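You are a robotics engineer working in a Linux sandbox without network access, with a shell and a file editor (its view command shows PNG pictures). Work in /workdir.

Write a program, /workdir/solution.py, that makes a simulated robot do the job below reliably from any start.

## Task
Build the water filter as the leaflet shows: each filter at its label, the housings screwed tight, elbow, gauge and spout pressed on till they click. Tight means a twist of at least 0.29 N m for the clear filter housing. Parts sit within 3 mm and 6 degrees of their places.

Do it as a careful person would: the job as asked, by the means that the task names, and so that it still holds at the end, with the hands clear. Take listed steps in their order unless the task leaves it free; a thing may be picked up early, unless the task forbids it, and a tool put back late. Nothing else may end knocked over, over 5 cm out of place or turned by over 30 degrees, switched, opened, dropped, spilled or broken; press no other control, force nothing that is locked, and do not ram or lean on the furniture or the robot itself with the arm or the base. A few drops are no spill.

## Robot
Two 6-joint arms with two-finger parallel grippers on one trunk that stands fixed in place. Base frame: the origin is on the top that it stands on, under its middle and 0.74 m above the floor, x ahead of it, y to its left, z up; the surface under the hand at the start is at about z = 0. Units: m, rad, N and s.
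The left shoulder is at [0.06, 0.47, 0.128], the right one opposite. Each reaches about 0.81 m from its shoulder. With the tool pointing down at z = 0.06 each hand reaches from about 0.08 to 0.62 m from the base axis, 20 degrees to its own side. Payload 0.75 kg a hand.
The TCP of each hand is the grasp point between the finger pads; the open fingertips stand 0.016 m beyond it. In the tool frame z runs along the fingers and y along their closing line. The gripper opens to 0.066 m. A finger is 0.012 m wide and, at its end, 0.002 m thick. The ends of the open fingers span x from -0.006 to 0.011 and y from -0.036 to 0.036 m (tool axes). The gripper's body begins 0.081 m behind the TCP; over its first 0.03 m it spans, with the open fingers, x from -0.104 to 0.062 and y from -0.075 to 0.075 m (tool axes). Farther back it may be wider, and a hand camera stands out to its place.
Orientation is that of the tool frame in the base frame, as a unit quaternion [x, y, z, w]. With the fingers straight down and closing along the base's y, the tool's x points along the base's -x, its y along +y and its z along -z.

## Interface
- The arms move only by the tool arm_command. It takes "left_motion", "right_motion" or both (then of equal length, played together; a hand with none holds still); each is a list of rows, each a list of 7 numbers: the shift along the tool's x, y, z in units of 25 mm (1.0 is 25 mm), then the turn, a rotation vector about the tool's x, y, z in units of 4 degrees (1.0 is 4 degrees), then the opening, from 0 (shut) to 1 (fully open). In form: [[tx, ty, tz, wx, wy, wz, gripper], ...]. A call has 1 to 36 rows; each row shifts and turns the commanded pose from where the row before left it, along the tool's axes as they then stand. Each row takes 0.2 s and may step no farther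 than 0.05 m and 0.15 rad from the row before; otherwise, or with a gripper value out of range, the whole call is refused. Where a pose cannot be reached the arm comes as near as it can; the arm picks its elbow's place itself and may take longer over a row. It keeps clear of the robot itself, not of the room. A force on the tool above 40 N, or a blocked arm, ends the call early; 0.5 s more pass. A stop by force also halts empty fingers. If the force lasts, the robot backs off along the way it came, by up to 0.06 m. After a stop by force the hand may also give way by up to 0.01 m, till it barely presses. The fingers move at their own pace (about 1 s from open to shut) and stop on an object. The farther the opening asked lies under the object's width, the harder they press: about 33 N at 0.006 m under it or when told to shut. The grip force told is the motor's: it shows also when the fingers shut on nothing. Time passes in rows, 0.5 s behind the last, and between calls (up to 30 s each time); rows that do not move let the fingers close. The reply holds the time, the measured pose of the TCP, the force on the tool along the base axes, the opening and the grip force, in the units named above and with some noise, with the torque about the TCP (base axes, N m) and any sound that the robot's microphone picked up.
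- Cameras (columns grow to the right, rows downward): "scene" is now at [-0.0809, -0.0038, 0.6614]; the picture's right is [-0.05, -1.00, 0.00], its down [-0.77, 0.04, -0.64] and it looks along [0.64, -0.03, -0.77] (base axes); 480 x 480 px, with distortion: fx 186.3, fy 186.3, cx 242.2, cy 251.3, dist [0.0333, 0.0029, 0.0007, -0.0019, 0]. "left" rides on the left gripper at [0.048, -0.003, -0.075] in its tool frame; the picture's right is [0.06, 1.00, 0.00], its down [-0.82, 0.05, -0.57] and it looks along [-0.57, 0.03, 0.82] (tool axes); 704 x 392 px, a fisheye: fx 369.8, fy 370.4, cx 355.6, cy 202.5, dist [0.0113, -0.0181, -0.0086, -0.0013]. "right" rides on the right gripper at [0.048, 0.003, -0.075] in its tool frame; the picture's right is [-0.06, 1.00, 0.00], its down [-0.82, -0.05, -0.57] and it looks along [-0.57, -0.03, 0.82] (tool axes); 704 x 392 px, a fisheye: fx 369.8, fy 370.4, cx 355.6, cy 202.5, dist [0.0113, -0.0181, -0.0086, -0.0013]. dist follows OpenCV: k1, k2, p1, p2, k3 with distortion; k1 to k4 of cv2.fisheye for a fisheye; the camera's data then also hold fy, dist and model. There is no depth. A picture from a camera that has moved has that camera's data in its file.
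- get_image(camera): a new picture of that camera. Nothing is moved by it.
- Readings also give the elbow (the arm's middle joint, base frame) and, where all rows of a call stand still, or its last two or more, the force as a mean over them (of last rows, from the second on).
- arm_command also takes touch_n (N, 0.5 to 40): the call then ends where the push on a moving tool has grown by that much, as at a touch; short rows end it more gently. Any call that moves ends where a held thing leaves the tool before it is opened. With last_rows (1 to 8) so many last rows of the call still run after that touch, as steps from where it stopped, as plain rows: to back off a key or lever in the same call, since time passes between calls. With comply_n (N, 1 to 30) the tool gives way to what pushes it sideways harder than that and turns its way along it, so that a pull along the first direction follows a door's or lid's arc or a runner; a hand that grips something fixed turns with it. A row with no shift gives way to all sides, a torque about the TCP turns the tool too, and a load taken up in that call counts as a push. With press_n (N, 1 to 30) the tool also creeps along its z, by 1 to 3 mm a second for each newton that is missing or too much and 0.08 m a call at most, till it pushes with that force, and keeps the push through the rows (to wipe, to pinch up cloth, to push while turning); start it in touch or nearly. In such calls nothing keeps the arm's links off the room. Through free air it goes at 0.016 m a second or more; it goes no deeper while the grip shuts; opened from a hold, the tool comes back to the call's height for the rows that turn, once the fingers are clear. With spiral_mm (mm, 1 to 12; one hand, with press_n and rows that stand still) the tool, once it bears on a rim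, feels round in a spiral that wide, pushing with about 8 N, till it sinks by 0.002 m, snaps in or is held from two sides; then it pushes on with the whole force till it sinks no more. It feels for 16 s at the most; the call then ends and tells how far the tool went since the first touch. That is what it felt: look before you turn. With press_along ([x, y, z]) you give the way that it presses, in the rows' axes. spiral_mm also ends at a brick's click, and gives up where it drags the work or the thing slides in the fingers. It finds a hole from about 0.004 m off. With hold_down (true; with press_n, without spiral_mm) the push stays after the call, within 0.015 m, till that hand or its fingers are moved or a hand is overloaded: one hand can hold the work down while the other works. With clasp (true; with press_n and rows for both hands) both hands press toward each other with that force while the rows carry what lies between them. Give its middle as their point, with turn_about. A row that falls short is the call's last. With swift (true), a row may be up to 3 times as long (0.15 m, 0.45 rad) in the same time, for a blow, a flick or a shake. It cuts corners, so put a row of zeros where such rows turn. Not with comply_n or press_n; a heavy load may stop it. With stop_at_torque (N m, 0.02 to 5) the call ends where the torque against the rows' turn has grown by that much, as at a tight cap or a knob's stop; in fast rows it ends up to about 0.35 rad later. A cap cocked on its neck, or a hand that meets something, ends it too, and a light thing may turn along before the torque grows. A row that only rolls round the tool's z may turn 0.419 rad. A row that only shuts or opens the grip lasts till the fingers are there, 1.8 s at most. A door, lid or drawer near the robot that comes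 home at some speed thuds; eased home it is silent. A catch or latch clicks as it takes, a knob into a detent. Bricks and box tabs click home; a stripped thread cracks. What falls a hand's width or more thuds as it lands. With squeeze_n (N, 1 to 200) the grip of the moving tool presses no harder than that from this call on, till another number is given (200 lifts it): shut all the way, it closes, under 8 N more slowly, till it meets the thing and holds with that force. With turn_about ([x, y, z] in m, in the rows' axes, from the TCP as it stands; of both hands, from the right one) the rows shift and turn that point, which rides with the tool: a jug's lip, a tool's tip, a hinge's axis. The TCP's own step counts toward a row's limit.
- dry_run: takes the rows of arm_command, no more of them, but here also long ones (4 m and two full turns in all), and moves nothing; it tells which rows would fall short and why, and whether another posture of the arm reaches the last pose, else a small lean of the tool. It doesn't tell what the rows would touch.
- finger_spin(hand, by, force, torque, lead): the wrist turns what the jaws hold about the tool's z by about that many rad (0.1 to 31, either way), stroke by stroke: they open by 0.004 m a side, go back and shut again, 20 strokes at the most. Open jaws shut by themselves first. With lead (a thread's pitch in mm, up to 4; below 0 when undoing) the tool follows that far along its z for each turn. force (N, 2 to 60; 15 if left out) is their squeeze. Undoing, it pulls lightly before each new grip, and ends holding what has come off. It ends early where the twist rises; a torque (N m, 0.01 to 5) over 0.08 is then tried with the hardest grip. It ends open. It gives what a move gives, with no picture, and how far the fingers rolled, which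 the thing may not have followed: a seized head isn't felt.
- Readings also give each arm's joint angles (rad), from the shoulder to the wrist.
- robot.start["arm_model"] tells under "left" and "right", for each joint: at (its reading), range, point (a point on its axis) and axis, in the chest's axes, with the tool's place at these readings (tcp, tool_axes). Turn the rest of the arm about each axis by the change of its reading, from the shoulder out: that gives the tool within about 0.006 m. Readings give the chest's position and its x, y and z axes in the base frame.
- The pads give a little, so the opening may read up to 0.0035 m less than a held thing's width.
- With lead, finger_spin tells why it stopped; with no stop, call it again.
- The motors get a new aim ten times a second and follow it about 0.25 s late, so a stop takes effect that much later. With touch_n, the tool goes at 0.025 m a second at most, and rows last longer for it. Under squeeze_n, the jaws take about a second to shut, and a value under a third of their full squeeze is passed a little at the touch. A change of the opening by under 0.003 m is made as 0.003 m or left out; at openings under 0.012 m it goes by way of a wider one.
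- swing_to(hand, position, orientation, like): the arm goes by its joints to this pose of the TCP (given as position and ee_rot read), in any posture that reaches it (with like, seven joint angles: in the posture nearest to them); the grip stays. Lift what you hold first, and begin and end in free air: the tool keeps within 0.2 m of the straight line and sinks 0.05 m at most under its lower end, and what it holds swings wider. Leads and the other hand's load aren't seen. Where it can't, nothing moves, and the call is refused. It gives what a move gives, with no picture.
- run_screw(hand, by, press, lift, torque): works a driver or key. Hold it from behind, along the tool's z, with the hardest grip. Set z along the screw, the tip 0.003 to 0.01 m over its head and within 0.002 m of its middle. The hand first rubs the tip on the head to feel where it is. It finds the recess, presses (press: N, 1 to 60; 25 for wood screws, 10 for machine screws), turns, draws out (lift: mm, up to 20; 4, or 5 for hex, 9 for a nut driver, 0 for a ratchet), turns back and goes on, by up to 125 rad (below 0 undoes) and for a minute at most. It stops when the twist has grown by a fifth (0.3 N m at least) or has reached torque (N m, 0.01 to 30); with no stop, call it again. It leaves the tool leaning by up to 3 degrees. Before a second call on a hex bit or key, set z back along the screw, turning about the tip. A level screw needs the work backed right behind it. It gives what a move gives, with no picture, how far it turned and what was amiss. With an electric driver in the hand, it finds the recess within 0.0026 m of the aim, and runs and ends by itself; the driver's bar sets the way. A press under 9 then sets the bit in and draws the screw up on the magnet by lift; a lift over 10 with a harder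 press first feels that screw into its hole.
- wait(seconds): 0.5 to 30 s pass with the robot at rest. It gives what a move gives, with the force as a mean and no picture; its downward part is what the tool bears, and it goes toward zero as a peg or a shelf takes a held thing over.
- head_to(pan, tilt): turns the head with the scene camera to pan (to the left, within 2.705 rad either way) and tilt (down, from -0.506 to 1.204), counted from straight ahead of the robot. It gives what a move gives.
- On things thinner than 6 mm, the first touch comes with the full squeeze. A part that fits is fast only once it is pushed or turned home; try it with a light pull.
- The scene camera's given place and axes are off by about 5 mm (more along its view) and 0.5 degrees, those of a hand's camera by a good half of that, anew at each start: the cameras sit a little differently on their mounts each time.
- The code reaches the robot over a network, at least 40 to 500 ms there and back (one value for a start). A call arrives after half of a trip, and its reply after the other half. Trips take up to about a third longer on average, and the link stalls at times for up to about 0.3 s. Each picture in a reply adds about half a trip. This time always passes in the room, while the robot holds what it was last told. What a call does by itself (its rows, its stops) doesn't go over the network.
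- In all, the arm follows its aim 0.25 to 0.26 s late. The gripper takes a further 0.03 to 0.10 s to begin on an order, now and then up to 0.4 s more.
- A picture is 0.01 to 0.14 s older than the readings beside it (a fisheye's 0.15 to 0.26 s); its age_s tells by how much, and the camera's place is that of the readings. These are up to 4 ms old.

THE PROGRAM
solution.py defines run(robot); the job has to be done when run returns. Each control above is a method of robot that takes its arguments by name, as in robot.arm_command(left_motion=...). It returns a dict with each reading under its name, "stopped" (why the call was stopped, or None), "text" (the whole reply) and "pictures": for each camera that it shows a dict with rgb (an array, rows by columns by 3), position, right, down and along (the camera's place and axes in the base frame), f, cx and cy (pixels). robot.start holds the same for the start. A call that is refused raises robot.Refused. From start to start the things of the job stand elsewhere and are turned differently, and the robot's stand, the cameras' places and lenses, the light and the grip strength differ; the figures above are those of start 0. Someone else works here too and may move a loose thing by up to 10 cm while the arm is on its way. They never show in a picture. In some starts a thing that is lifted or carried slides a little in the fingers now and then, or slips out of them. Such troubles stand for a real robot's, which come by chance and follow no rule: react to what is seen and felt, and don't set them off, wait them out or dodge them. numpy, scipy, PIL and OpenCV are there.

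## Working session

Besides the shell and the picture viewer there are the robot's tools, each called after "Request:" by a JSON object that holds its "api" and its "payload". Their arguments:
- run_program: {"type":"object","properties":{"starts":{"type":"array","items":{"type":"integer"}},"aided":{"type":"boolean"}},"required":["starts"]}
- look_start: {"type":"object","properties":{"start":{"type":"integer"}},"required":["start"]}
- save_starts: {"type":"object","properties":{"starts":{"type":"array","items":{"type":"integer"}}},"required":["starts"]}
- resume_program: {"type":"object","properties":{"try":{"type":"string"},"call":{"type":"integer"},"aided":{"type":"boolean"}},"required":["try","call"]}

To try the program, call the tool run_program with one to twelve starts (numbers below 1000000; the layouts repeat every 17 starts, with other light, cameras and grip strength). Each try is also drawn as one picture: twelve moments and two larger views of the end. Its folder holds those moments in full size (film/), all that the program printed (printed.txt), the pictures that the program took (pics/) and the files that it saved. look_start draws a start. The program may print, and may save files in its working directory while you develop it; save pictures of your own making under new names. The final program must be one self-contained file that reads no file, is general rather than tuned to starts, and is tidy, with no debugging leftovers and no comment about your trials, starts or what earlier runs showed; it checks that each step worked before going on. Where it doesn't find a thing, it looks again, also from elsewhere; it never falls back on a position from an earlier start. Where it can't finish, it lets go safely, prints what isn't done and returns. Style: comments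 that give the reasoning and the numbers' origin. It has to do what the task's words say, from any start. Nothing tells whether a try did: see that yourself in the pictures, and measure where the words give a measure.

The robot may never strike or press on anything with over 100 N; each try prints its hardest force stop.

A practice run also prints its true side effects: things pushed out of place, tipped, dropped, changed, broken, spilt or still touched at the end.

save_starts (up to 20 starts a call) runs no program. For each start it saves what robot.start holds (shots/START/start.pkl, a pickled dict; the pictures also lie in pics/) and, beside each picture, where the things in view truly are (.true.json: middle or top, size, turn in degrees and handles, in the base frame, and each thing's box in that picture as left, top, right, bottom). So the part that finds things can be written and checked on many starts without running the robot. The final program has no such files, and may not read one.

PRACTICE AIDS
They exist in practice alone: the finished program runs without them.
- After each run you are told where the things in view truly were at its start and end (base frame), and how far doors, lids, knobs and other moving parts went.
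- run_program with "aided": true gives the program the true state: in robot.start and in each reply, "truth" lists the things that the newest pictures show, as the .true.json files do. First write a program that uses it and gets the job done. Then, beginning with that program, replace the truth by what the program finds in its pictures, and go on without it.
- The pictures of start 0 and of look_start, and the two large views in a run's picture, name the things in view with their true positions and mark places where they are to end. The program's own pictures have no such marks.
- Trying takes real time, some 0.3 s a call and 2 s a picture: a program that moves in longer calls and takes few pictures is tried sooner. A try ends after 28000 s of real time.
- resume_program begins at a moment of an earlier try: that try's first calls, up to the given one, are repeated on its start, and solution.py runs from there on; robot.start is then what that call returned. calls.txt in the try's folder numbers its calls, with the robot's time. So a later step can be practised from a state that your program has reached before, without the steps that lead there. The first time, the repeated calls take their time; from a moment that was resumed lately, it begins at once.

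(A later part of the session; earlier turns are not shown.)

```bash
cd /workdir; ls; ls dev; wc -l src/*.py; cat src/55_hands.py
```

```text
__pycache__
build.sh
dev
mkexp.sh
pics
runs
shots
solution.py
src
src_old
start0
summ.py
a1.py
a2.py
a3.py
a4.py
a5.py
a6.py
b1.py
b2.py
b3.py
c1.py
c2.py
c3.py
c4.py
c5.py
c6.py
c7.py
cal.pkl
cals.py
crop.py
ctx.sh
devlib.py
dims.py
e1.py
e2.py
e3.py
e4.py
e5.py
e6.py
e7.py
e8.py
e9.py
ed.py
explib.py
f1.py
fit0.py
fit1.py
g1.py
g2.py
h1.py
h2.py
i1.py
i2.py
i3.py
i4.py
i5.py
i6.py
i7.py
j1.py
j2.py
j3.py
kin.py
layouts.py
lib0.py
m.py
mall.sh
mkres.py
mock.py
mont.py
out.sh
p1.py
pre.py
pre2.py
pre3.py
r1.py
replay.py
res0.pkl
res1.pkl
s1.py
step.sh
t_all.py
t_part.py
t_survey.py
v1.py
vis0.py
    86 src/10_geom.py
   289 src/20_shapes.py
   253 src/25_vision.py
   312 src/30_arm.py
   163 src/40_room.py
   359 src/50_lookout.py
   309 src/55_hands.py
   227 src/60_job.py
  1998 total

# ------------------------------------------------------------------ handling

BACK = shift(z=-55 * MM)                               # from a grip to where the hand looks at it
LIFT = 25 * MM                                         # frees a part of its rails, peg or pin
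TIPS = (5.5 * MM, 0, TIP)                              # where the fingers' ends press
RELAY = 6                                              # the cost of changing the grip on the way
IN_HAND = spread(2, 2, 2, 3)                           # how a part may have settled in the grip
LET_GO = spread(2, 2, 3.5, 3)                          # and on its seat, where it has some play


def cheapest(costs, what):
    costs = np.array(costs)
    if not np.isfinite(costs.min()):
        raise Trouble(f"no way to {what}")
    return np.unravel_index(costs.argmin(), costs.shape)


class Hands(Lookout):
    """Gripping, carrying, turning and pressing. A grip is (index of Kind.grips, side)."""

    # ---- choosing grips

    def tool_costs(self, arm, tools, gap, solids, rise=0.0):
        """What it costs to be at these poses, so far above them, and drawn back from them."""
        postures = [arm.joints_for(shift(z=z) @ tools) for z in {0.0, rise}]
        cost = np.max([self.effort(arm, q) for q in postures], 0)
        cost = self.crowd(cost, arm, postures, solids, gap)
        return self.crowd(cost, arm, [arm.joints_near(tools @ BACK)], solids, OPEN)

    def grip_costs(self, arm, thing, pose, rise=0.0, solids=()):
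        """By grip and by turn about its axis, for the part at a pose."""
        solids, grips = self.solids(thing) + list(solids), thing.kind.grips.copy()
        if arm.held is thing:
            grips[arm.grip[0]] = inverse(arm.hold @ AROUND[arm.grip[1]])
        return np.array([self.tool_costs(arm, pose @ AROUND @ grip, gap, solids, rise)
                         for grip, gap in zip(grips, thing.kind.gaps)])

    def takeover_costs(self, thing, pose):
        """The same for the free hand, while the other holds the part at a pose in the air."""
        holder = self.holder(thing)
        hand = holder.solids(holder.joints_near(pose @ inverse(holder.hold)))
        return self.grip_costs(self.other(holder), thing, pose, 0.0, hand)

    def relay_spots(self, thing):
        """Where a part can change hands: on free table, or in the air if it can't stand."""
        if thing.kind is SPOUT:
            return [shift(x, 0, 0.2) for x in (0.25, 0.35)]
        spots = lattice(np.arange(0.1, 0.5, 0.02), span_of(0.16, 0.02), [0.0])
        room = distance(spots + 0.02 * UP, self.solids(thing)[1:], 0.1)
        far = np.max([norm(spots - arm.shoulder * [1, 1, 0]) for arm in self.arms], 0)
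        inside = np.any([(np.abs(apply(inverse(tray.pose), spots)) < [0.14, 0.11, 1]).all(1)
                         for tray in self.trays], 0)
        free = (room > 0.04) & ~inside
        return distinct(shift(*spots[free][np.argsort((far - room)[free])].T), 0.07, 3)

    def plan_carry(self, thing, seat, rise):
        """The first leg of a part's cheapest way to its seat: the arm, its grip, where it takes
        the part (None for the seat), and turned by how many steps. Costs are by grip, turn, side."""
        kind, holder = thing.kind, self.holder(thing)
        turned = (np.arange(24)[:, None] + kind.sides) % 24
        awkward = kind.awkward[:, None, None]
        # A fitting that is put on askew has to be turned afterwards, and the elbow is hard to get at.
        askew = np.abs(wrap(np.arange(24) * AZIMUTH_STEP))[:, None] * 1.5 * (not kind.round)
        askew += (askew > 0) * (8 if kind is ELBOW else 2)
        take, give, ways = {}, {}, []
        for arm in self.arms:
            costs = np.full((len(kind.grips), 24), np.inf)
            if arm is holder:
                costs[arm.grip] = 0
            elif not holder:
                costs = self.grip_costs(arm, thing, thing.pose, LIFT)
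            elif kind is SPOUT:
                costs = self.takeover_costs(thing, thing.pose)
            take[arm] = costs[:, turned[:1]] + awkward
            give[arm] = self.grip_costs(arm, thing, seat, rise)[:, turned] + askew
            ways.append((take[arm] + give[arm], arm, None))
        if min(way[0].min() for way in ways) > RELAY + 1.5:
            for spot in self.relay_spots(thing):
                there = {arm: self.grip_costs(arm, thing, spot, LIFT)[:, turned] for arm in self.arms}
                if holder and kind is SPOUT:
                    for steps in np.flatnonzero(np.isfinite(take[holder] + there[holder]).any((0, 2))):
                        costs = self.takeover_costs(thing, spot @ AROUND[steps])
                        there[self.other(holder)][:, steps] = costs[:, kind.sides]
                for first, second in itertools.product(self.arms, self.arms):
                    if first is not second or kind is not SPOUT:
                        onward = there[second] + awkward + give[second].min(1, keepdims=True)
                        ways.append((take[first] + there[first] + RELAY + onward.min((0, 2))[:, None],
                                     first, spot))
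        way, grip, steps, side = cheapest([way[0] for way in ways], f"carry the {thing.name}")
        LOG(" plan", thing.name, ways[way][1].side, "grip", grip, kind.sides[side], "turn", steps, "" if way < 2 else "RELAY %s" % (ways[way][2][:3, 3] / MM), np.array([way[0].min() for way in ways]))  #DEV
        return ways[way][1], (grip, kind.sides[side]), ways[way][2], steps

    def plan_turn(self, thing, angle):
        """The arm and grip for turning a part where it stands, and how far one stroke goes."""
        kind, steps = thing.kind, round(abs(angle) / AZIMUTH_STEP)
        made = np.arange(min(steps, 23) + 1)
        runs = (kind.sides[:, None] + made * (1 if angle > 0 else -1)) % 24
        strokes, ways = np.r_[np.inf if steps else 1, steps / made[1:]], []
        for arm in self.arms:
            costs = self.grip_costs(arm, thing, thing.pose)[:, runs]
            q = arm.joints_near(thing.pose @ AROUND @ kind.grips[:, None])[:, runs]
            costs[..., 1:][np.abs(np.diff(q, axis=2)).max(-1) > 0.7] = np.inf     # a joint's end
            ways.append(np.maximum.accumulate(costs, 2) + (kind.awkward + 2 * kind.tilted)[:, None, None]
                        + (0.5 if kind.round else 3) * strokes)
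        arm, grip, side, made = cheapest(ways, f"turn the {thing.name}")
        stroke = angle if made == steps else np.copysign(made * AZIMUTH_STEP, angle)
        LOG(" plan turn", thing.name, self.arms[arm].side, "grip", grip, kind.sides[side], "stroke %.0f of %.0f" % (stroke / DEG, angle / DEG), np.min(ways, (1, 2, 3)))  #DEV
        return self.arms[arm], (grip, kind.sides[side]), stroke

    # ---- taking hold and letting go

    def watch(self, arm, thing, pose, coming, elsewhere=False):
        """Have a hand look from the side at where a part comes on the base; a housing comes there
        from high up, and the spout's neck must not lie in line with its stem. Gives whether it could."""
        heights = [SOCKET + 4] + {HOUSING: [195], SPOUT: [PLATE + 6]}.get(thing.kind, [])
        marks = np.r_[pose[:2, 3], 0] + lattice([-15, 15], [-15, 15], heights) * MM
        azimuths = np.arange(0, 360, 5)
        if thing.kind is SPOUT:
            marks = np.vstack([marks, apply(pose, np.array(NECK[::8]) * MM)])
            azimuths = azimuths[np.abs(np.cos(azimuths * DEG - yaw_of(pose))) > 0.5]
        if elsewhere:
            azimuths = azimuths[np.abs(np.sin(azimuths * DEG - yaw_of(arm.tool))) > 0.75]
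        return self.face(arm, marks, {HOUSING: 0.25, SPOUT: 0.27}.get(thing.kind, 0.19), 32, azimuths,
                         subject=thing, coming=coming)

    def examine(self, thing, arm, loose, or_at=()):
        """Inspect a part that is close before a hand. Over the base the other hand's camera helps.
        It adds a view from elsewhere if the part isn't made out, or seems to have moved far;
        for the spout, of which the hand beside it sees little, it always does."""
        other, first, views = self.other(arm), thing.pose, [self.look(arm)]
        helped = self.over_base(thing) and not other.held
        if helped and other.sees(thing, thing.place):
            views.append(self.look(other))
        if thing in self.mounted and not arm.held:
            or_at = self.rests(thing)
        for again in range(3 if helped else 1):
            if (helped and (again or thing.kind is SPOUT)
                    and self.watch(other, thing, first, [arm.q, arm.joints_near(arm.tool @ BACK)], True)):
                views = [views[0], *views[1:][-1:], self.look(other)]
            found = self.inspect(thing, views, loose, or_at)
            if found and (again or not (helped and arm.held) or norm(thing.place - first[:3, 3]) < 9 * MM):
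                if arm.held:
                    arm.hold = inverse(arm.tool) @ thing.pose
                return
            thing.pose = first
        self.astray.add(thing)
        raise Trouble(f"the {thing.name} isn't where it should be")

    def arrive(self, arm, thing, tools, pose=None):
        """Go to the first of the poses that the hand is to take. The other hand keeps clear of
        them all; given the part's pose on the base, it watches there."""
        postures, other = arm.joints_near(np.array(tools)), self.other(arm)
        if pose is not None:
            self.watch(other, thing, pose, postures)
        if other.held is not thing:
            self.make_room(arm, postures)
        self.go(arm, postures[0])
        if pose is not None and not other.sees(thing, pose[:3, 3]):
            self.watch(other, thing, pose, postures)

    def come_to(self, arm, thing, tools):
        """Stop short of the first of these poses, and look at the part."""
        mounted = thing in self.mounted
        self.arrive(arm, thing, [*tools @ BACK, *tools], thing.pose if mounted else None)
        self.examine(thing, arm, LET_GO if mounted else spread(3, 2, thing.kind.lean, 4))

    def grasp(self, arm, thing, grip, stroke=0.0):
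        """Take hold of a part, with room to turn it by stroke."""
        kind, (index, side) = thing.kind, grip
        on_part = AROUND[side] @ kind.grips[index]
        turns = turn("z", np.linspace(0, stroke, int(np.ceil(abs(stroke) / 0.6)) + 1))
        self.come_to(arm, thing, thing.pose @ turns @ on_part)
        tool = thing.pose @ on_part
        if kind.gaps[index] < OPEN:
            arm.jaws(kind.gaps[index])
        if kind is HOUSING:                            # the fingers pass its top by 6 mm a side
            arm.creep(tool @ BACK, across=2 * MM, height=5 * MM)
        arm.line(shift(z=2 * MM) @ tool @ shift(z=-28 * MM))
        arm.line(shift(z=2 * MM) @ tool, 7 * MM)
        if arm.creep(tool) > (6 if kind is RING else 3) * MM:     # by a ring, a finger may meet a rail
            raise Trouble(f"the fingers met something on their way to the {thing.name}")
        gap = arm.jaws(0, squeeze_n=200)
        LOG("  gripped gap %.1f" % (gap / MM), arm.reading("gripper_force"), arm.reading("wrist_force"))  #DEV
        if abs(gap - kind.widths[index]) > 3 * MM:
            raise Trouble(f"the fingers didn't close on the {thing.name}")
        giver = self.holder(thing)
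        arm.held, arm.hold, arm.grip = thing, inverse(arm.tool) @ thing.pose, grip
        if giver:
            self.release(giver)
        self.straighten(arm)

    @staticmethod
    def straighten(arm):
        """While the spout leans, it jams on its peg or nipple."""
        thing = arm.held
        if thing.kind is SPOUT and lean_of(thing.pose) > 2 * DEG:
            arm.line(shift(z=thing.place[2]) @ on_table(thing.pose) @ inverse(arm.hold), 2 * MM)

    @staticmethod
    def release(arm):
        """Open only as far as there is room, and draw back to where the camera sees the part."""
        if arm.held:
            gap, arm.held = arm.held.kind.gaps[arm.grip[0]], None
            arm.jaws(gap)
        arm.line(arm.tool @ BACK, 10 * MM)
        arm.jaws(OPEN)

    # ---- carrying

    def inspect_load(self, arm, loose=IN_HAND):
        """A load may have swung between the pads, and slid down if there is enough of it."""
        thing, pads = arm.held, arm.tool @ shift(*PAD)
        swung = pads @ turn("y", span_of(30, 10) * DEG) @ inverse(pads) @ thing.pose
        slides = shift(z=-np.arange(0, min(SLIDE, thing.kind.height) + MM, 6 * MM))
        self.examine(thing, arm, loose, slides[:, None] @ swung)

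    def set_down(self, arm, pose):
        thing = arm.held
        self.arrive(arm, thing, [shift(z=LIFT) @ pose @ inverse(arm.hold), pose @ inverse(arm.hold)])
        self.inspect_load(arm)
        arm.creep(shift(z=6 * MM) @ pose @ inverse(arm.hold), across=2 * MM, height=2 * MM)
        arm.creep(shift(z=-2 * MM) @ pose @ inverse(arm.hold), across=4 * MM, step=3 * MM)
        self.release(arm)

    def pick_up(self, thing, seat, rise):
        """Get a part into a hand that can put it on its seat, coming from rise above it.
        Gives the arm, and by how many steps the part will be turned there."""
        for _ in range(5):
            arm, grip, relay, steps = self.plan_carry(thing, seat, rise)
            holder = self.holder(thing)
            if arm is not holder:
                self.grasp(arm, thing, grip)
            if not holder:
                thing.stood = thing.pose
                arm.line(shift(z=LIFT) @ arm.tool, 7 * MM)
            if relay is None:
                return arm, steps
            if thing.kind is not SPOUT:
                self.set_down(arm, relay @ AROUND[steps])
            elif arm is holder:                        # only now is the hand's own room planned for
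                self.arrive(arm, thing, [relay @ AROUND[steps] @ inverse(arm.hold)])
        raise Trouble(f"the {thing.name} didn't get within reach of its place")

    def deliver(self, thing, stations, depth):
        """Take a part to its spot on the base and let it down to depth. It is lined up by sight at
        each of the stations, heights just over where it has to fit (all in mm). Gives the arm."""
        def seat(height, steps=0):
            return self.seat(thing.home[0], height) @ AROUND[steps]

        def tool(height):
            return seat(height, steps) @ inverse(arm.hold)

        def sink(height, edge):
            short = arm.creep(tool(height), arm.hold[:3, 3], 3 * MM, step=5 * MM) / MM
            return short < max((edge - height) / 2, 3)

        arm, steps = self.pick_up(thing, seat(depth), (stations[0] + 10 - depth) * MM)
        self.arrive(arm, thing, [shift(z=SLIDE) @ tool(stations[0]), tool(depth), tool(depth) @ BACK],
                    seat(stations[0], steps))
        self.inspect_load(arm)
        for station in stations:
            for _ in range(3):
                arm.creep(tool(station), arm.hold[:3, 3], across=0.6 * MM)
                self.inspect_load(arm, IN_HAND / 2)
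                miss = thing.place - seat(station)[:3, 3]
                LOG("  station", station, "miss", miss / MM)  #DEV
                if norm(miss[:2]) < 1 * MM and abs(miss[2]) < 2.5 * MM:
                    break
            below = depth if station == stations[-1] else station - 9
            if below < station and not sink(below, station - 4):
                arm.feel_for_hole()
                if not sink(below, station - 4):
                    raise Trouble(f"the {thing.name} caught on an edge")
        self.mounted.add(thing)
        return arm

    # ---- pressing

    def reach_over(self, thing, point, gap, costs=0):
        """Bring the fingertips, gap apart, to a point over a part (mm on the base).
        costs: by the hand's azimuth on the base. Gives the arm and the tool's pose."""
        touches = (shift(*np.multiply(point, MM)) @ AROUND
                   @ np.array([[pinch((0, 0, 0), 0, tilt, pad=TIPS)] for tilt in TILTS]))
        solids = self.solids(thing, self.base)
        arm, tilt, side = cheapest(
            [self.tool_costs(arm, self.base.pose @ touches, gap, solids, -15 * MM)
             + TILTS[:, None] / 20 + costs for arm in self.arms], f"press on the {thing.name}")
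        arm, touch = self.arms[arm], touches[tilt, side]
        LOG(" reach over", thing.name, arm.side, tilt, side)  #DEV
        self.come_to(arm, thing, (self.base.pose @ touch)[None])
        arm.jaws(gap)
        arm.line(shift(z=3 * MM) @ self.base.pose @ touch, 10 * MM)
        arm.creep(self.base.pose @ touch, TIPS, 0.8 * MM, 2 * MM)
        return arm, self.base.pose @ touch

    def press(self, arm, point):
        """Bear down harder and harder till it clicks, or till the fingers, once they bear, have slid
        by 6 mm. Push fits take 24 N at most, and a reading of 40 N would stop the arm."""
        start = arm.tool
        for force in range(6, 32, 3):
            sunk = (start - arm.tool)[2, 3]
            if force < 18:
                bearing = sunk
            if self.link.clicked or sunk > min(bearing, 8 * MM) + 6 * MM or norm(arm.reading("wrist_force")) > 34:
                break
            arm.play([arm.bearing_down(arm.joints_near(shift(z=-sunk) @ start), point, force)], 2)
            LOG("    press", force, (arm.tool - start)[:3, 3] / MM, arm.reading("wrist_force"))  #DEV
        arm.play([arm.q])
```

```bash
cd /workdir; cat src/60_job.py
```

```text
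# ------------------------------------------------------------------ the job

LEAD = 3 * MM / (2 * np.pi)                            # of the housings' thread, for each radian
TIGHT = 0.29                                           # N m, from the task
FRICTION = 0.08                                        # N m: the most that the wrist's own adds to that
TRIES = 8


class Job(Hands):
    """The leaflet's steps. Each goes on from how things stand, so it can be tried again."""

    def askew(self, thing):
        return 0.0 if thing.kind.round else yaw_of(self.on_base(thing))

    def sits(self, thing):
        """A part has to sit within 3 mm and 6 degrees; the pictures tell it to about 0.5 mm."""
        pose = inverse(self.seat(*thing.home)) @ thing.pose
        LOG("  check", thing.name, pose[:3, 3] / MM, "lean %.1f" % (lean_of(pose) / DEG))  #DEV
        return max(norm(pose[:2, 3]), pose[2, 3]) < 2.5 * MM and lean_of(pose) < 5 * DEG

    def let_go(self, arm, thing):
        """Leave a part on its seat, and see how it has come to rest."""
        self.release(arm)
        droop = DROOP * (thing.kind is SPOUT and not self.link.clicked)
        thing.pose = self.seat(*thing.home) @ turn("z", self.askew(thing)) @ turn("x", droop)
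        self.examine(thing, arm, LET_GO)
        if not self.on_seat(thing):
            self.mounted.discard(thing)

    def seat_ring(self, ring, spot):
        """The finger inside the ring can't pass the socket, so the ring is let go just over it."""
        ring.home = spot, PLATE
        for _ in range(7):
            if ring in self.mounted:
                self.let_go(self.push_ring(ring, spot), ring)
            else:
                self.let_go(self.deliver(ring, [PIN + 4, SOCKET + 7], SOCKET + 7), ring)
            if self.sits(ring):
                return
        raise Trouble("the ring doesn't lie flat round its socket")

    def push_ring(self, ring, spot):
        """Help a ring on that sticks, tilted. No finger goes inside it, as it would hang on. Gives the arm."""
        pose = self.on_base(ring)
        middle, downhill = pose[:2, 3] / MM, unit(pose[:2, 2])
        along, across = 5 * np.abs(downhill @ AROUND[:, :2, :2]).T       # costs that turn the jaws so
        if norm(middle - spot) > 3:                    # off its socket's middle: nudge it there
            arm, over = self.reach_over(ring, (*middle, SOCKET + 12), OPEN, along)
            arm.creep(shift(z=(PLATE - SOCKET - 11) * MM) @ over, TIPS, 2 * MM, step=10 * MM)
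            arm.jaws(55 * MM)
            arm.creep(shift(*(self.seat(spot, 0) - ring.pose)[:2, 3]) @ arm.tool, TIPS)
            arm.jaws(OPEN)
            return arm
        if lean_of(pose) > 17.5 * DEG:                 # its high side is over the socket's top: press that
            arm, over = self.reach_over(ring, (*middle - 23 * downhill, SOCKET + 12), 14 * MM, across)
        else:                                          # push it down the socket's wall
            arm, over = self.reach_over(ring, (*spot, SOCKET + 12), 50.5 * MM, along)
            arm.creep(shift(z=-6 * MM) @ over, TIPS, 0.8 * MM, 2 * MM)
        arm.creep(shift(z=(PLATE - SOCKET - 9) * MM) @ over, TIPS, 2 * MM, step=6 * MM, firm=14)
        arm.line(shift(z=20 * MM) @ arm.tool, 7 * MM)
        return arm

    def seat_filter(self, thing, spot):
        thing.home = spot, SOCKET
        if thing not in self.mounted or not self.sits(thing):
            self.mounted.discard(thing)
            self.let_go(self.deliver(thing, [PIN + 4], SOCKET), thing)
        if not self.sits(thing):
            raise Trouble("the filter doesn't sit on its pin")

    def screw_on(self, housing, spot):
        """Three turns clockwise take a housing from the thread's start down to its ring."""
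        housing.home = spot, HOME
        if housing not in self.mounted:
            self.release(self.deliver(housing, [SOCKET + 105, SOCKET + 4], THREAD))
        housing.pose = self.seat(spot, np.clip(self.on_base(housing)[2, 3] / MM, HOME, THREAD))
        arm, grip, stroke = self.plan_turn(housing, -6 * np.pi)
        self.grasp(arm, housing, grip, stroke)
        start, axis = arm.tool, housing.place
        to_go = np.clip(self.on_base(housing)[2, 3] / MM - HOME, 0, THREAD - HOME) * MM / LEAD
        tight = False
        for turned in np.arange(0, to_go + 4 * np.pi, -stroke):
            if turned:
                arm.jaws(OPEN)
                arm.follow(arm.arc(axis, -stroke)[1:])
                arm.creep(shift(z=-LEAD * min(turned, to_go)) @ start, height=3 * MM)
            tight = self.turn_down(arm, axis, stroke, to_go - turned - 1.5)    # 0.7 mm to spare
            LOG("  stroke %.1f of %.1f" % (turned - stroke, to_go), (arm.tool - start)[:3, 3] / MM)  #DEV
            if tight:
                break
        self.let_go(arm, housing)
        if not (self.sits(housing) and tight):
            raise Trouble("the housing isn't down tight on its ring")
        collar = put(shift(*np.r_[spot, HOME] * MM), COLLAR)          # stands in for the hidden socket
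        self.base.kind.edges = np.vstack([self.base.kind.edges, collar])

    @staticmethod
    def turn_down(arm, axis, stroke, free):
        """One stroke; beyond the angle that is surely free it goes by steps, to feel the twist, and by
        finer ones as that grows. (A stop on torque comes late and then turns back.) The squeeze is so
        light that the fingers slip before the thread is harmed. Gives whether it got well over tight."""
        path = arm.arc(axis, stroke)
        angles = np.linspace(0, -stroke, len(path))
        turned, twist, squeeze = 0.0, 0.0, 14
        arm.jaws(0, squeeze_n=squeeze)
        while turned < -stroke and twist < TIGHT + 2 * FRICTION:
            goal = min(max(free, turned + (0.2 if twist < 2 * FRICTION else 0.07)), -stroke)
            ticks = [*angles[(angles > turned) & (angles < goal)], goal]
            piece = np.transpose([np.interp(ticks, angles, joint) for joint in path.T])
            arm.play([arm.bearing_down(q, axis, 5) for q in piece], 2, squeeze_n=squeeze)
            turned, twist = goal, arm.twist()
            LOG("    twist %.2f" % twist, len(piece), squeeze, arm.reading("wrist_force"), arm.reading("moment") * 100, arm.reading("gripper_force"))  #DEV
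            squeeze = min(squeeze + 4 * bool(twist > 2 * FRICTION), 26)
        arm.play([arm.q])
        return twist >= TIGHT + 2 * FRICTION

    def press_on(self, fitting, spot):
        """A fitting turns on its nipple until it has clicked, and not after. So it is pressed in
        the grip that has turned it right; if that slips, the shut fingers press on its top."""
        fitting.home = spot, PLATE
        for _ in range(8):
            arm = self.take_and_turn(fitting)
            if abs(self.askew(fitting)) < 3 * DEG:
                self.press(arm, fitting.place)
            self.let_go(arm, fitting)
            if not self.link.clicked and fitting.kind is not SPOUT and abs(self.askew(fitting)) < 3.5 * DEG:
                arm, _ = self.reach_over(fitting, (*spot, PLATE + fitting.kind.height / MM + 4), 0)
                self.press(arm, fitting.place)
                self.let_go(arm, fitting)
            if self.link.clicked and abs(self.askew(fitting)) < 4.5 * DEG:
                return
        raise Trouble(f"the {fitting.name} didn't click on straight")

    def take_and_turn(self, fitting):
        """Put a fitting on its nipple or take hold of it there, and turn it as nearly right as
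        this grip allows. One that has clicked on askew is pulled off first. Gives the arm."""
        if fitting in self.mounted:
            arm, grip, stroke = self.plan_turn(fitting, -self.askew(fitting))
            self.grasp(arm, fitting, grip, stroke)
            if self.link.clicked and abs(self.askew(fitting)) > 4.5 * DEG:
                arm.line(shift(z=1.4 * LIFT) @ arm.tool, 4 * MM)
                if self.link.clicked:
                    raise Trouble(f"the {fitting.name} doesn't come off")
                self.mounted.discard(fitting)
        if fitting not in self.mounted:
            arm, stroke = self.deliver(fitting, [NIPPLE + 4], PLATE + 2), 0
        for _ in range(4):
            if self.link.clicked:
                break
            if abs(stroke) > 1.5 * DEG:
                arm.follow(arm.arc(fitting.place, stroke)[1:], 2)
            self.examine(fitting, arm, IN_HAND)
            self.straighten(arm)
            stroke = -self.askew(fitting)
            if not 1.5 * DEG < abs(stroke) < 10 * DEG:
                break
        return arm

    def recover(self):
        """After a trouble: keep what is carried, let go of the rest, and find what is astray."""
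        for arm in self.arms:
            thing = arm.held
            loose = thing and thing not in self.mounted
            if loose and abs(arm.reading("finger_gap") - thing.kind.widths[arm.grip[0]]) < 3 * MM:
                self.astray.discard(thing)
                arm.line(shift(z=LIFT) @ arm.tool, 7 * MM)
            elif thing or arm.gap < OPEN:
                if loose:
                    self.astray.add(thing)
                arm.jaws(min(arm.reading("finger_gap") + 10 * MM, OPEN))
                self.release(arm)
        while self.astray:
            self.find_again(self.astray.pop())

    def steps(self):
        yield "find base, trays and leaflet", self.overview, ()
        yield "calibrate the arms", self.calibrate, ()
        yield "find the parts", self.survey, ()
        for name, step, things in (("ring", self.seat_ring, self.rings),
                                   ("filter", self.seat_filter, self.filters),
                                   ("housing", self.screw_on, self.housings)):
            for number, (thing, spot) in enumerate(zip(things, SOCKETS), 1):
                yield f"{name} {number}", step, (thing, spot)
        for fitting, spot in zip(self.fittings, NIPPLES):
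            yield fitting.name, self.press_on, (fitting, spot)

    def attempt(self, name, step, arguments):
        self.link.clicked = False
        for arm in self.arms:
            arm.shunned = []
        for _ in range(TRIES):
            LOG("STEP", name, _)  #DEV
            try:
                self.recover()
                step(*arguments)
                return True
            except Trouble as trouble:
                print(f"{name}: {trouble}")
                LOG("TROUBLE", trouble)  #DEV
                for arm in self.arms:
                    arm.shunned.append(arm.goal)
        return False

    def withdraw(self):
        """Put back what is still held, and take the hands clear."""
        for arm in sorted(self.arms, key=lambda arm: not arm.held):
            try:
                if arm.held and arm.held not in self.mounted:
                    self.set_down(arm, arm.held.stood)
                elif arm.gap < OPEN:
                    self.release(arm)
                self.park(arm)
            except Trouble as trouble:
                print(f"withdrawing: {trouble}")


def run(robot):
    job = Job(robot)
    steps = job.steps()
    for step in steps:
        if not job.attempt(*step):
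            print("Not done:", ", ".join(name for name, _, _ in (step, *steps)))
            break
    else:
        print("The water filter is built.")
    job.withdraw()
```

```bash
cd /workdir; cat src/50_lookout.py
```

```text
# ------------------------------------------------------------------ finding things

# How large an arm's errors are likely to be (see Arm), from the robot's description.
LIKELY_ERRORS = np.array([20, 15, 15, 50, 40, 15, 8, 8, 3, 7, 7, 7, 4, 4, 4, 6, 6, 3]) / 1000
# Views of the base that between them move every joint: the point looked at along the base (m),
# span (m), elevation, azimuth from the shoulder's direction, and the camera's roll (degrees).
CALIBRATION_VIEWS = [(0, 0.30, 68, 0, 0), (0, 0.19, 78, 0, 120), (0.05, 0.18, 32, 50, 0),
                     (0, 0.18, 20, 0, 0), (-0.05, 0.18, 32, -50, 0), (0, 0.17, 78, 0, -120)]
# The base's sockets look alike: one may be taken for its neighbour, and the row for its reverse.
MIX_UPS = (shift(np.array([[0], [-0.09], [0.09]])) @ turn("z", [0, np.pi])).reshape(-1, 4, 4)
LEFT_OVER = spread(3, 2, 0.4, 0.6)                     # of the arms' errors, after the calibration


def span_of(half, step):
    return np.linspace(-half, half, 2 * int(round(half / step)) + 1)


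def by_colour(colours):
    """The indices of the white, the black and the orange one among three colours."""
    logs = np.log(colours)
    orange = np.argmax(logs[:, 0] - logs[:, 2])
    black, white = [k for k in np.argsort(logs.sum(1)) if k != orange]
    return white, black, orange


class Lookout(Room):
    """Finds the things, and keeps track of them."""

    def __init__(self, robot):
        super().__init__(robot)
        self.base, self.leaflet = Thing("base", BASE), Thing("leaflet", LEAFLET)
        self.trays = [Thing("left tray", LEFT_TRAY), Thing("right tray", RIGHT_TRAY)]
        self.rings, self.filters, self.housings = (
            [Thing(name, kind) for _ in SOCKETS]
            for name, kind in (("ring", RING), ("filter", FILTER), ("housing", HOUSING)))
        self.fittings = [Thing("elbow", ELBOW), Thing("gauge", GAUGE), Thing("spout", SPOUT)]
        self.things = [self.base, self.leaflet, *self.trays, *self.rings, *self.filters,
                       *self.housings, *self.fittings]
        self.mounted = set()                           # what has been put on the base
        self.astray = set()                            # what isn't where it was last seen
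        self.labels = None                             # their colours

    def look(self, arm):
        picture = self.link.call("get_image", camera=arm.side)["pictures"][arm.side]
        tool = arm.tool_at(arm.unchain(camera_pose(picture) @ inverse(arm.mount)))
        view = View(picture, tool @ arm.eye(),
                    [apply(tool, finger(side, arm.reading("finger_gap"))) for side in (1, -1)])
        view.screens = self.other(arm).solids()
        return view

    def best_fit(self, thing, guesses, loose, views, reaches, expected=()):
        """Fit from each guess, leave the thing at the best result and give that Fit. If poses are
        expected (the likeliest first), a result needs the more evidence the farther it is from them."""
        best = -np.inf
        for guess in guesses:
            thing.pose = guess
            prior = nearest(expected, guess, loose)
            result = fit([(thing, prior, loose)], views, self.things, reaches)
            merit = result.evidence - 4 * np.log1p(norm(difference(thing.pose, prior) / loose) ** 2 / 6)
            merit -= 2 * any(prior is pose for pose in expected[1:])
            if merit > best:
                best, chosen = merit, (result, thing.pose)
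        result, thing.pose = chosen
        return result

    # ---- the large things, and the arms' errors

    def overview(self):
        """Base, trays and leaflet, to about a centimetre, from the scene camera."""
        for arm in self.arms:
            self.park(arm)
        picture = self.link.call("get_image", camera="scene")["pictures"]["scene"]
        views = [View(picture, camera_pose(picture))]
        spots = shift(*lattice(np.arange(0.1, 0.6, 0.006), span_of(0.4, 0.006)).T)
        sockets = best_poses(BASE.core, spots, views, 6 * MM, 20)
        choices = {self.base: (sockets[:, None] @ turn("z", span_of(np.pi, 0.09))).reshape(-1, 4, 4)}
        for thing, x, y in zip([*self.trays, self.leaflet], (0.35, 0.35, 0.6), (0.35, -0.35, 0)):
            grid = lattice(x + span_of(0.15, 0.01), y + span_of(0.2, 0.01), span_of(0.35, 0.07))
            choices[thing] = shift(*grid.T[:2]) @ turn("z", grid[:, 2])
        for thing, poses in choices.items():
            guesses = best_poses(thing.kind.edges, poses, views, 8 * MM, 3)
            if thing is self.base:
                guesses = (guesses[:, None] @ MIX_UPS).reshape(-1, 4, 4)
            share = self.best_fit(thing, guesses, spread(10, 0.01, 0.01, 3), views, (3, 2)).share
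            SEEN("overview", thing, share)  #DEV
            if share < 0.3:
                thing.pose = None
                raise Trouble(f"the {thing.name} isn't in sight")
        self.unseen = [box((-125, 125), (-105, 105), (0, TALLEST), tray.pose) for tray in self.trays]

    def calibrate(self):
        """Find both arms' errors from views of the base, whose shape is known."""
        sightings, colours, first = [], [], self.base.pose
        for arm, outward in zip(self.arms, (1, -1)):
            bearing = np.arctan2(*(self.base.place - arm.shoulder)[1::-1]) / DEG
            seen = 0
            for along, span, elevation, azimuth, roll in CALIBRATION_VIEWS:
                marks = apply(self.base.pose, [(along, 0, PIN * MM)])
                if self.face(arm, marks, span, elevation, bearing - outward * azimuth,
                             outward * roll, self.base):
                    view, guess = self.look(arm), self.base.pose
                    share, _, covariance, _ = self.find_base(view, (0.11, 0.04, 0.025)[min(seen, 2)])
                    SEEN("calibration", self.base, share)  #DEV
                    if share > 0.45:
                        seen += 1
                        covariance += np.diag(spread(0.3, 0.3, 0.08, 0.08) ** 2)   # the arm's play
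                        sightings.append((arm, arm.q, inverse(view.pose) @ self.base.pose,
                                          np.linalg.cholesky(inverse(covariance)).T))
                        labels = apply(self.base.pose, np.c_[LABELS, [PLATE] * 3] * MM)
                        colours.append(self.colours_at(labels, view))
                        self.explain(sightings, first)
                    else:
                        self.base.pose = guess
            if seen < 5:
                raise Trouble(f"the {arm.side} hand's camera didn't find the base")
            self.park(arm)
        self.labels = np.nanmedian(colours, 0)
        for thing in (*self.trays, self.leaflet):      # the scene camera misplaced these alike
            thing.pose = shift(*(self.base.pose - first)[:3, 3]) @ thing.pose
        SEEN("calibrated", self.base)  #DEV
        LOG("labels", self.labels.round().tolist())  #DEV

    def find_base(self, view, half, yaw=0.09):
        steps = span_of(half, 0.004)
        poses = nudge(self.base.pose, lattice(steps, steps, [0], [0], [0], span_of(yaw, 0.03)))
        guesses = distinct(best_poses(BASE.edges, poses, [view], 4 * MM, 600), half / 4, 5)
        self.best_fit(self.base, [self.base.pose, *guesses], spread(10, 10, 3, 3), [view], (14, 10, 6))
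        return self.best_fit(self.base, [self.base.pose], spread(10, 10, 3, 3), [view], (4, 3))

    def explain(self, sightings, first):
        """Set the arms' errors and the base's place so that all sightings agree."""
        likely = np.r_[LIKELY_ERRORS, LIKELY_ERRORS, 0.015, 0.015, 0.03]

        def misfit(values):
            self.arms[0].errors, self.arms[1].errors, (x, y, yaw) = np.split(values * likely, [18, 36])
            self.base.pose = nudge(first, [x, y, 0, 0, 0, yaw])
            misses = [values]
            for arm, q, base, weight in sightings:
                misses.append(weight @ difference(arm.tool_at(q) @ arm.eye() @ base, self.base.pose))
            return np.concatenate(misses)

        values = np.zeros(len(likely))
        for _ in range(3):
            misses = misfit(values)
            slopes = np.transpose([misfit(step) - misses for step in values + 1e-4 * np.eye(39)]) / 1e-4
            values = values - np.linalg.lstsq(slopes, misses, rcond=None)[0]
        worst = np.abs(misfit(values)).max()
        LOG("  misfit %.1f" % worst, norm(misfit(values)[39:].reshape(-1, 6)).round(1))  #DEV
        if worst > 10:
            misfit(0 * values)
            raise Trouble("the views of the base disagree; it may have been moved")

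    def colours_at(self, points, view):
        """NaN for points that are hidden."""
        pixels = view.project(points)[None]
        screens = view.screens + [solid for thing in self.things for solid in thing.solids()]
        shown = (sample(view.clear, pixels)[0] > 0) & in_sight(points, view.pose[:3, 3], screens)
        return np.where(shown[:, None], sample(view.colour, pixels)[0], np.nan)

    # ---- the parts

    def views_round(self, arm, place, turned=0):
        """Three steep views of a place, so that nothing stays hidden behind a neighbour."""
        bearing = np.arctan2(*(place - arm.shoulder)[1::-1]) / DEG
        return [self.look(arm) for azimuth in np.sign(arm.shoulder[1]) * np.array([95, 0, -95])
                if self.face(arm, [[*place[:2], 0.03]], 0.32, 68, bearing + azimuth + turned)]

    def masked(self, views, thing):
        """The views, less what the tall parts in front of a thing hide."""
        return [view.without(skin([solid]) for other in self.filters + self.housings
                             if other is not thing for solid in other.solids(opaque=True))
                for view in views]

    def search(self, thing, views, place, half):
        """Look for a part round a place, where no other is known to be. Gives whether it's found,
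        and then moves the cameras so that they agree on it."""
        kind, last, masked = thing.kind, thing.pose, self.masked(views, thing)
        heights = [FLOOR / 2 * MM] + [RAILS * MM] * (kind is RING)
        spots = lattice(place[0] + span_of(half, 0.004), place[1] + span_of(half, 0.004), heights)
        spots[distance(spots, self.base.solids()) < 0, 2] = PLATE * MM
        for other in self.things:
            if other is not thing and other.pose is not None and other not in self.trays:
                spots = spots[norm(spots[:, :2] - other.place[:2]) > 0.028]
        poses, results = best_poses(kind.core, shift(*spots.T), masked, 3 * MM, 400), []
        if not kind.round:
            poses = (poses[:, None] @ AROUND).reshape(-1, 4, 4)
            poses = best_poses(kind.edges, poses, masked, 3 * MM, 600)
        poses, height, lean = distinct(poses, 0.015, 7), 1, kind.lean
        if thing.home:                                 # it may have fallen onto its seat, or an edge
            poses, height, lean = [*poses, *best_poses(kind.edges, self.rests(thing), masked, 3 * MM, 3)], 4, 6
        for pose in poses:
            thing.pose = home_in(kind.core, pose, masked, spread(2, height, lean, 0), (2.5, 1.5))
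            if not kind.round:
                thing.pose = home_in(kind.edges, best_turn(kind, thing.pose, masked), masked,
                                     spread(1, 1, lean / 2, 4), (2.5, 1.5))
            share, _, _, cameras = fit([(thing, thing.pose, spread(3, 2, lean, 4))], views,
                                       self.things, (4, 3, 2))
            contrast = score(kind.edges, thing.pose[None], map(View.at, masked, cameras), 1.5 * MM)[0]
            if thing.home and self.on_seat(thing):     # light parts hardly stand out from the base
                contrast = max(contrast, share - 0.15)
            elif kind is not RING and lean_of(thing.pose) > 7 * DEG:
                contrast /= 2                          # it would hardly stand like that
            results.append((share * contrast, thing.pose, cameras))
        merit, thing.pose, cameras = max(results, key=lambda result: result[0])
        SEEN("search", thing, merit)  #DEV
        if merit < 0.27:                               # a part gives 0.32 to 0.85, clutter under 0.25
            thing.pose = last
            return False
        views[:] = map(View.at, views, cameras)
        return True

    def find(self, arm, lot, place):
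        """Find these parts round a place; those not seen are sought from elsewhere, more widely."""
        self.park(self.other(arm))
        seen = []
        for turned, half in ((0, 0.14), (35, 0.2), (-35, 0.26)):
            views = self.views_round(arm, place, turned)
            lot = [thing for thing in lot if not (views and self.search(thing, views, place, half))]
            seen += views
            if not lot:
                return seen
        raise Trouble(f"the {lot[0].name} wasn't found")

    def find_again(self, thing):
        """Find a thing that has been moved, or has fallen."""
        arm = min(self.arms, key=lambda arm: norm(arm.shoulder - thing.place) + bool(arm.held))
        if thing is not self.base:
            self.find(arm, [thing], thing.place)
            self.mounted.discard(thing)
            if self.on_seat(thing):
                self.mounted.add(thing)
        elif self.face(arm, [thing.place + PIN * MM * UP], 0.33, 68, subject=thing):
            old = thing.pose
            share = self.find_base(self.look(arm), 0.11, 0.3).share
            new, thing.pose = thing.pose, old
            SEEN("again", thing, share)  #DEV
            if share > 0.45:
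                self.move_base(on_table(new))

    def survey(self):
        """Find every part, tall ones first, and put the filters in the order of the labels."""
        for thing in self.things[4:]:
            thing.pose = None
        views = self.find(self.arms[1], self.filters + self.fittings[::-1], self.trays[1].place)
        colours = [self.filter_colour(thing, views) for thing in self.filters]
        order = dict(zip(by_colour(self.labels), by_colour(colours)))
        self.filters = [self.filters[order[socket]] for socket in range(len(SOCKETS))]
        LOG("colours", np.round(colours).tolist(), order)  #DEV
        self.find(self.arms[0], self.housings + self.rings, self.trays[0].place)
        self.unseen = []

    def filter_colour(self, thing, views):
        """The colour of its wall, where that faces a camera."""
        colours = []
        for view in views:
            toward = view.pose[:2, 3] - thing.place[:2]
            if norm(toward) > 0.05:
                points = thing.place + lattice(*unit(toward)[:, None] * 19, range(30, 90, 10)) * MM
                colours += list(self.colours_at(points, view))
        if np.isnan(colours).all():
            raise Trouble("a filter's colour doesn't show")
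        return np.nanmedian(colours, 0)

    # ---- close looks

    def register(self, views):
        """Put the base where the first view that shows it has it, and the others in line with that."""
        old, seen, expected = self.base.pose, {}, 0
        for view in views:
            edges = visible_edges(self.base, view, self.things)
            expected += len(edges)
            if len(edges) > 20:
                guesses = old, home_in(edges, on_table(old), [view], LEFT_OVER, (3, 1.5))
                share = self.best_fit(self.base, guesses, LEFT_OVER, [view], (7, 4, 3), [on_table(old)]).share
                SEEN("    register %d" % len(edges), self.base, share)  #DEV
                if share > 0.45:
                    seen[view] = self.base.pose
                self.base.pose = old
        if not seen and expected > 50:
            self.astray.add(self.base)
            raise Trouble("the base isn't where it was")
        self.move_base(next(iter(seen.values()), old))
        return [view.at(self.base.pose @ inverse(seen.get(view, self.base.pose)) @ view.pose)
                for view in views]

    def move_base(self, pose):
        for thing in self.mounted - {arm.held for arm in self.arms}:
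            thing.pose = pose @ self.on_base(thing)
        self.base.pose = pose

    def seat(self, spot, height):
        return self.base.pose @ shift(*np.r_[spot, height] * MM)

    def on_base(self, thing):
        return inverse(self.base.pose) @ thing.pose

    def over_base(self, thing):
        return distance(np.r_[thing.place[:2], PLATE * MM], self.base.solids()) < 5 * MM

    def on_seat(self, thing):
        """Roughly; a ring need only lie round its pin."""
        off = (thing.place - self.seat(*thing.home)[:3, 3]) / (2.3 if thing.kind is RING else 1)
        return norm(off[:2]) < 6 * MM and off[2] < 12 * MM

    def rests(self, thing):
        return self.seat(*thing.home) @ thing.kind.rests

    def inspect(self, thing, views, loose, or_at):
        """Measure a part within about loose of where it is thought to be, or of one of these other
        poses. Over the base, that is measured along with it, so that the arms' errors drop out.
        Gives whether the part was made out."""
        over_base = self.over_base(thing)
        if over_base:
            views = self.register(views)
        share, prior = self.match(thing, views, loose, np.reshape(or_at, (-1, 4, 4)))
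        if over_base and share > 0.3:
            old = self.base.pose
            share, _, _, cameras = fit([(thing, prior, loose), (self.base, on_table(old), LEFT_OVER)],
                                       views, self.things, (5, 3), LEFT_OVER)
            found, base, self.base.pose = thing.pose, self.base.pose, old
            self.move_base(base)
            thing.pose = found
            if thing.kind is SPOUT and not self.neck_shows(thing, map(View.at, views, cameras)):
                share = 0
        SEEN("   inspect %d" % len(views), thing, share, self.base)  #DEV
        return share >= thing.kind.sure

    def neck_shows(self, spout, views):
        """Only its neck tells the spout's turn and height. Of its 54 samples, 32 or more lie on edges
        where it is in sight, and up to 20 where it is laid over clutter."""
        count = 0
        for view in views:
            edges = visible_edges(spout, view, self.things)
            edges = edges[edges[:, 1] < -5 * MM]
            if len(edges):
                *_, offset, found = find_edges(edges, spout.pose, view, 3)
                count += (found & (np.abs(offset) < 1.2)).sum()
        LOG("    neck", count)  #DEV
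        return count > 25

    def match(self, thing, views, loose, or_at):
        """Lay a part's outline on the pictures, from many starts, as a fit takes the nearest edges.
        Gives the share that matches, and the expected pose next to which it was found."""
        kind, edges, expected = thing.kind, thing.kind.edges, [thing.pose]
        if len(or_at):
            expected += distinct(best_poses(edges, or_at, views, 3 * MM, 200),
                                 np.ptp(edges[:, :3], axis=0).max() / 10, 4, edges[::9, :3])
        guesses = expected + [home_in(edges, pose, views, loose, (4, 2.5, 1.5)) for pose in expected]
        share = self.best_fit(thing, guesses, loose, views, (7, 4, 3), expected).share
        if share < kind.sure + 0.2:
            wide = np.maximum(2 * loose, spread(3, 3, 2, 4))
            guesses = [thing.pose, home_in(edges, expected[0], views, 1.25 * wide, (4, 2.5, 1.5)),
                       *nudge(thing.pose, SCATTER[:24] * wide)]
            share = self.best_fit(thing, guesses, loose, views, (12, 7, 4, 3), expected).share
        if not kind.round:                             # a fit finds its turn only from 4 degrees off
            free = not self.holder(thing) and kind is not SPOUT
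            guesses = [best_turn(kind, thing.pose, views), *thing.pose @ turn("z", span_of(30 * free, 5) * DEG)]
            share = self.best_fit(thing, guesses, loose, views, (4, 3), expected).share
        return share, nearest(expected, thing.pose, loose)
```

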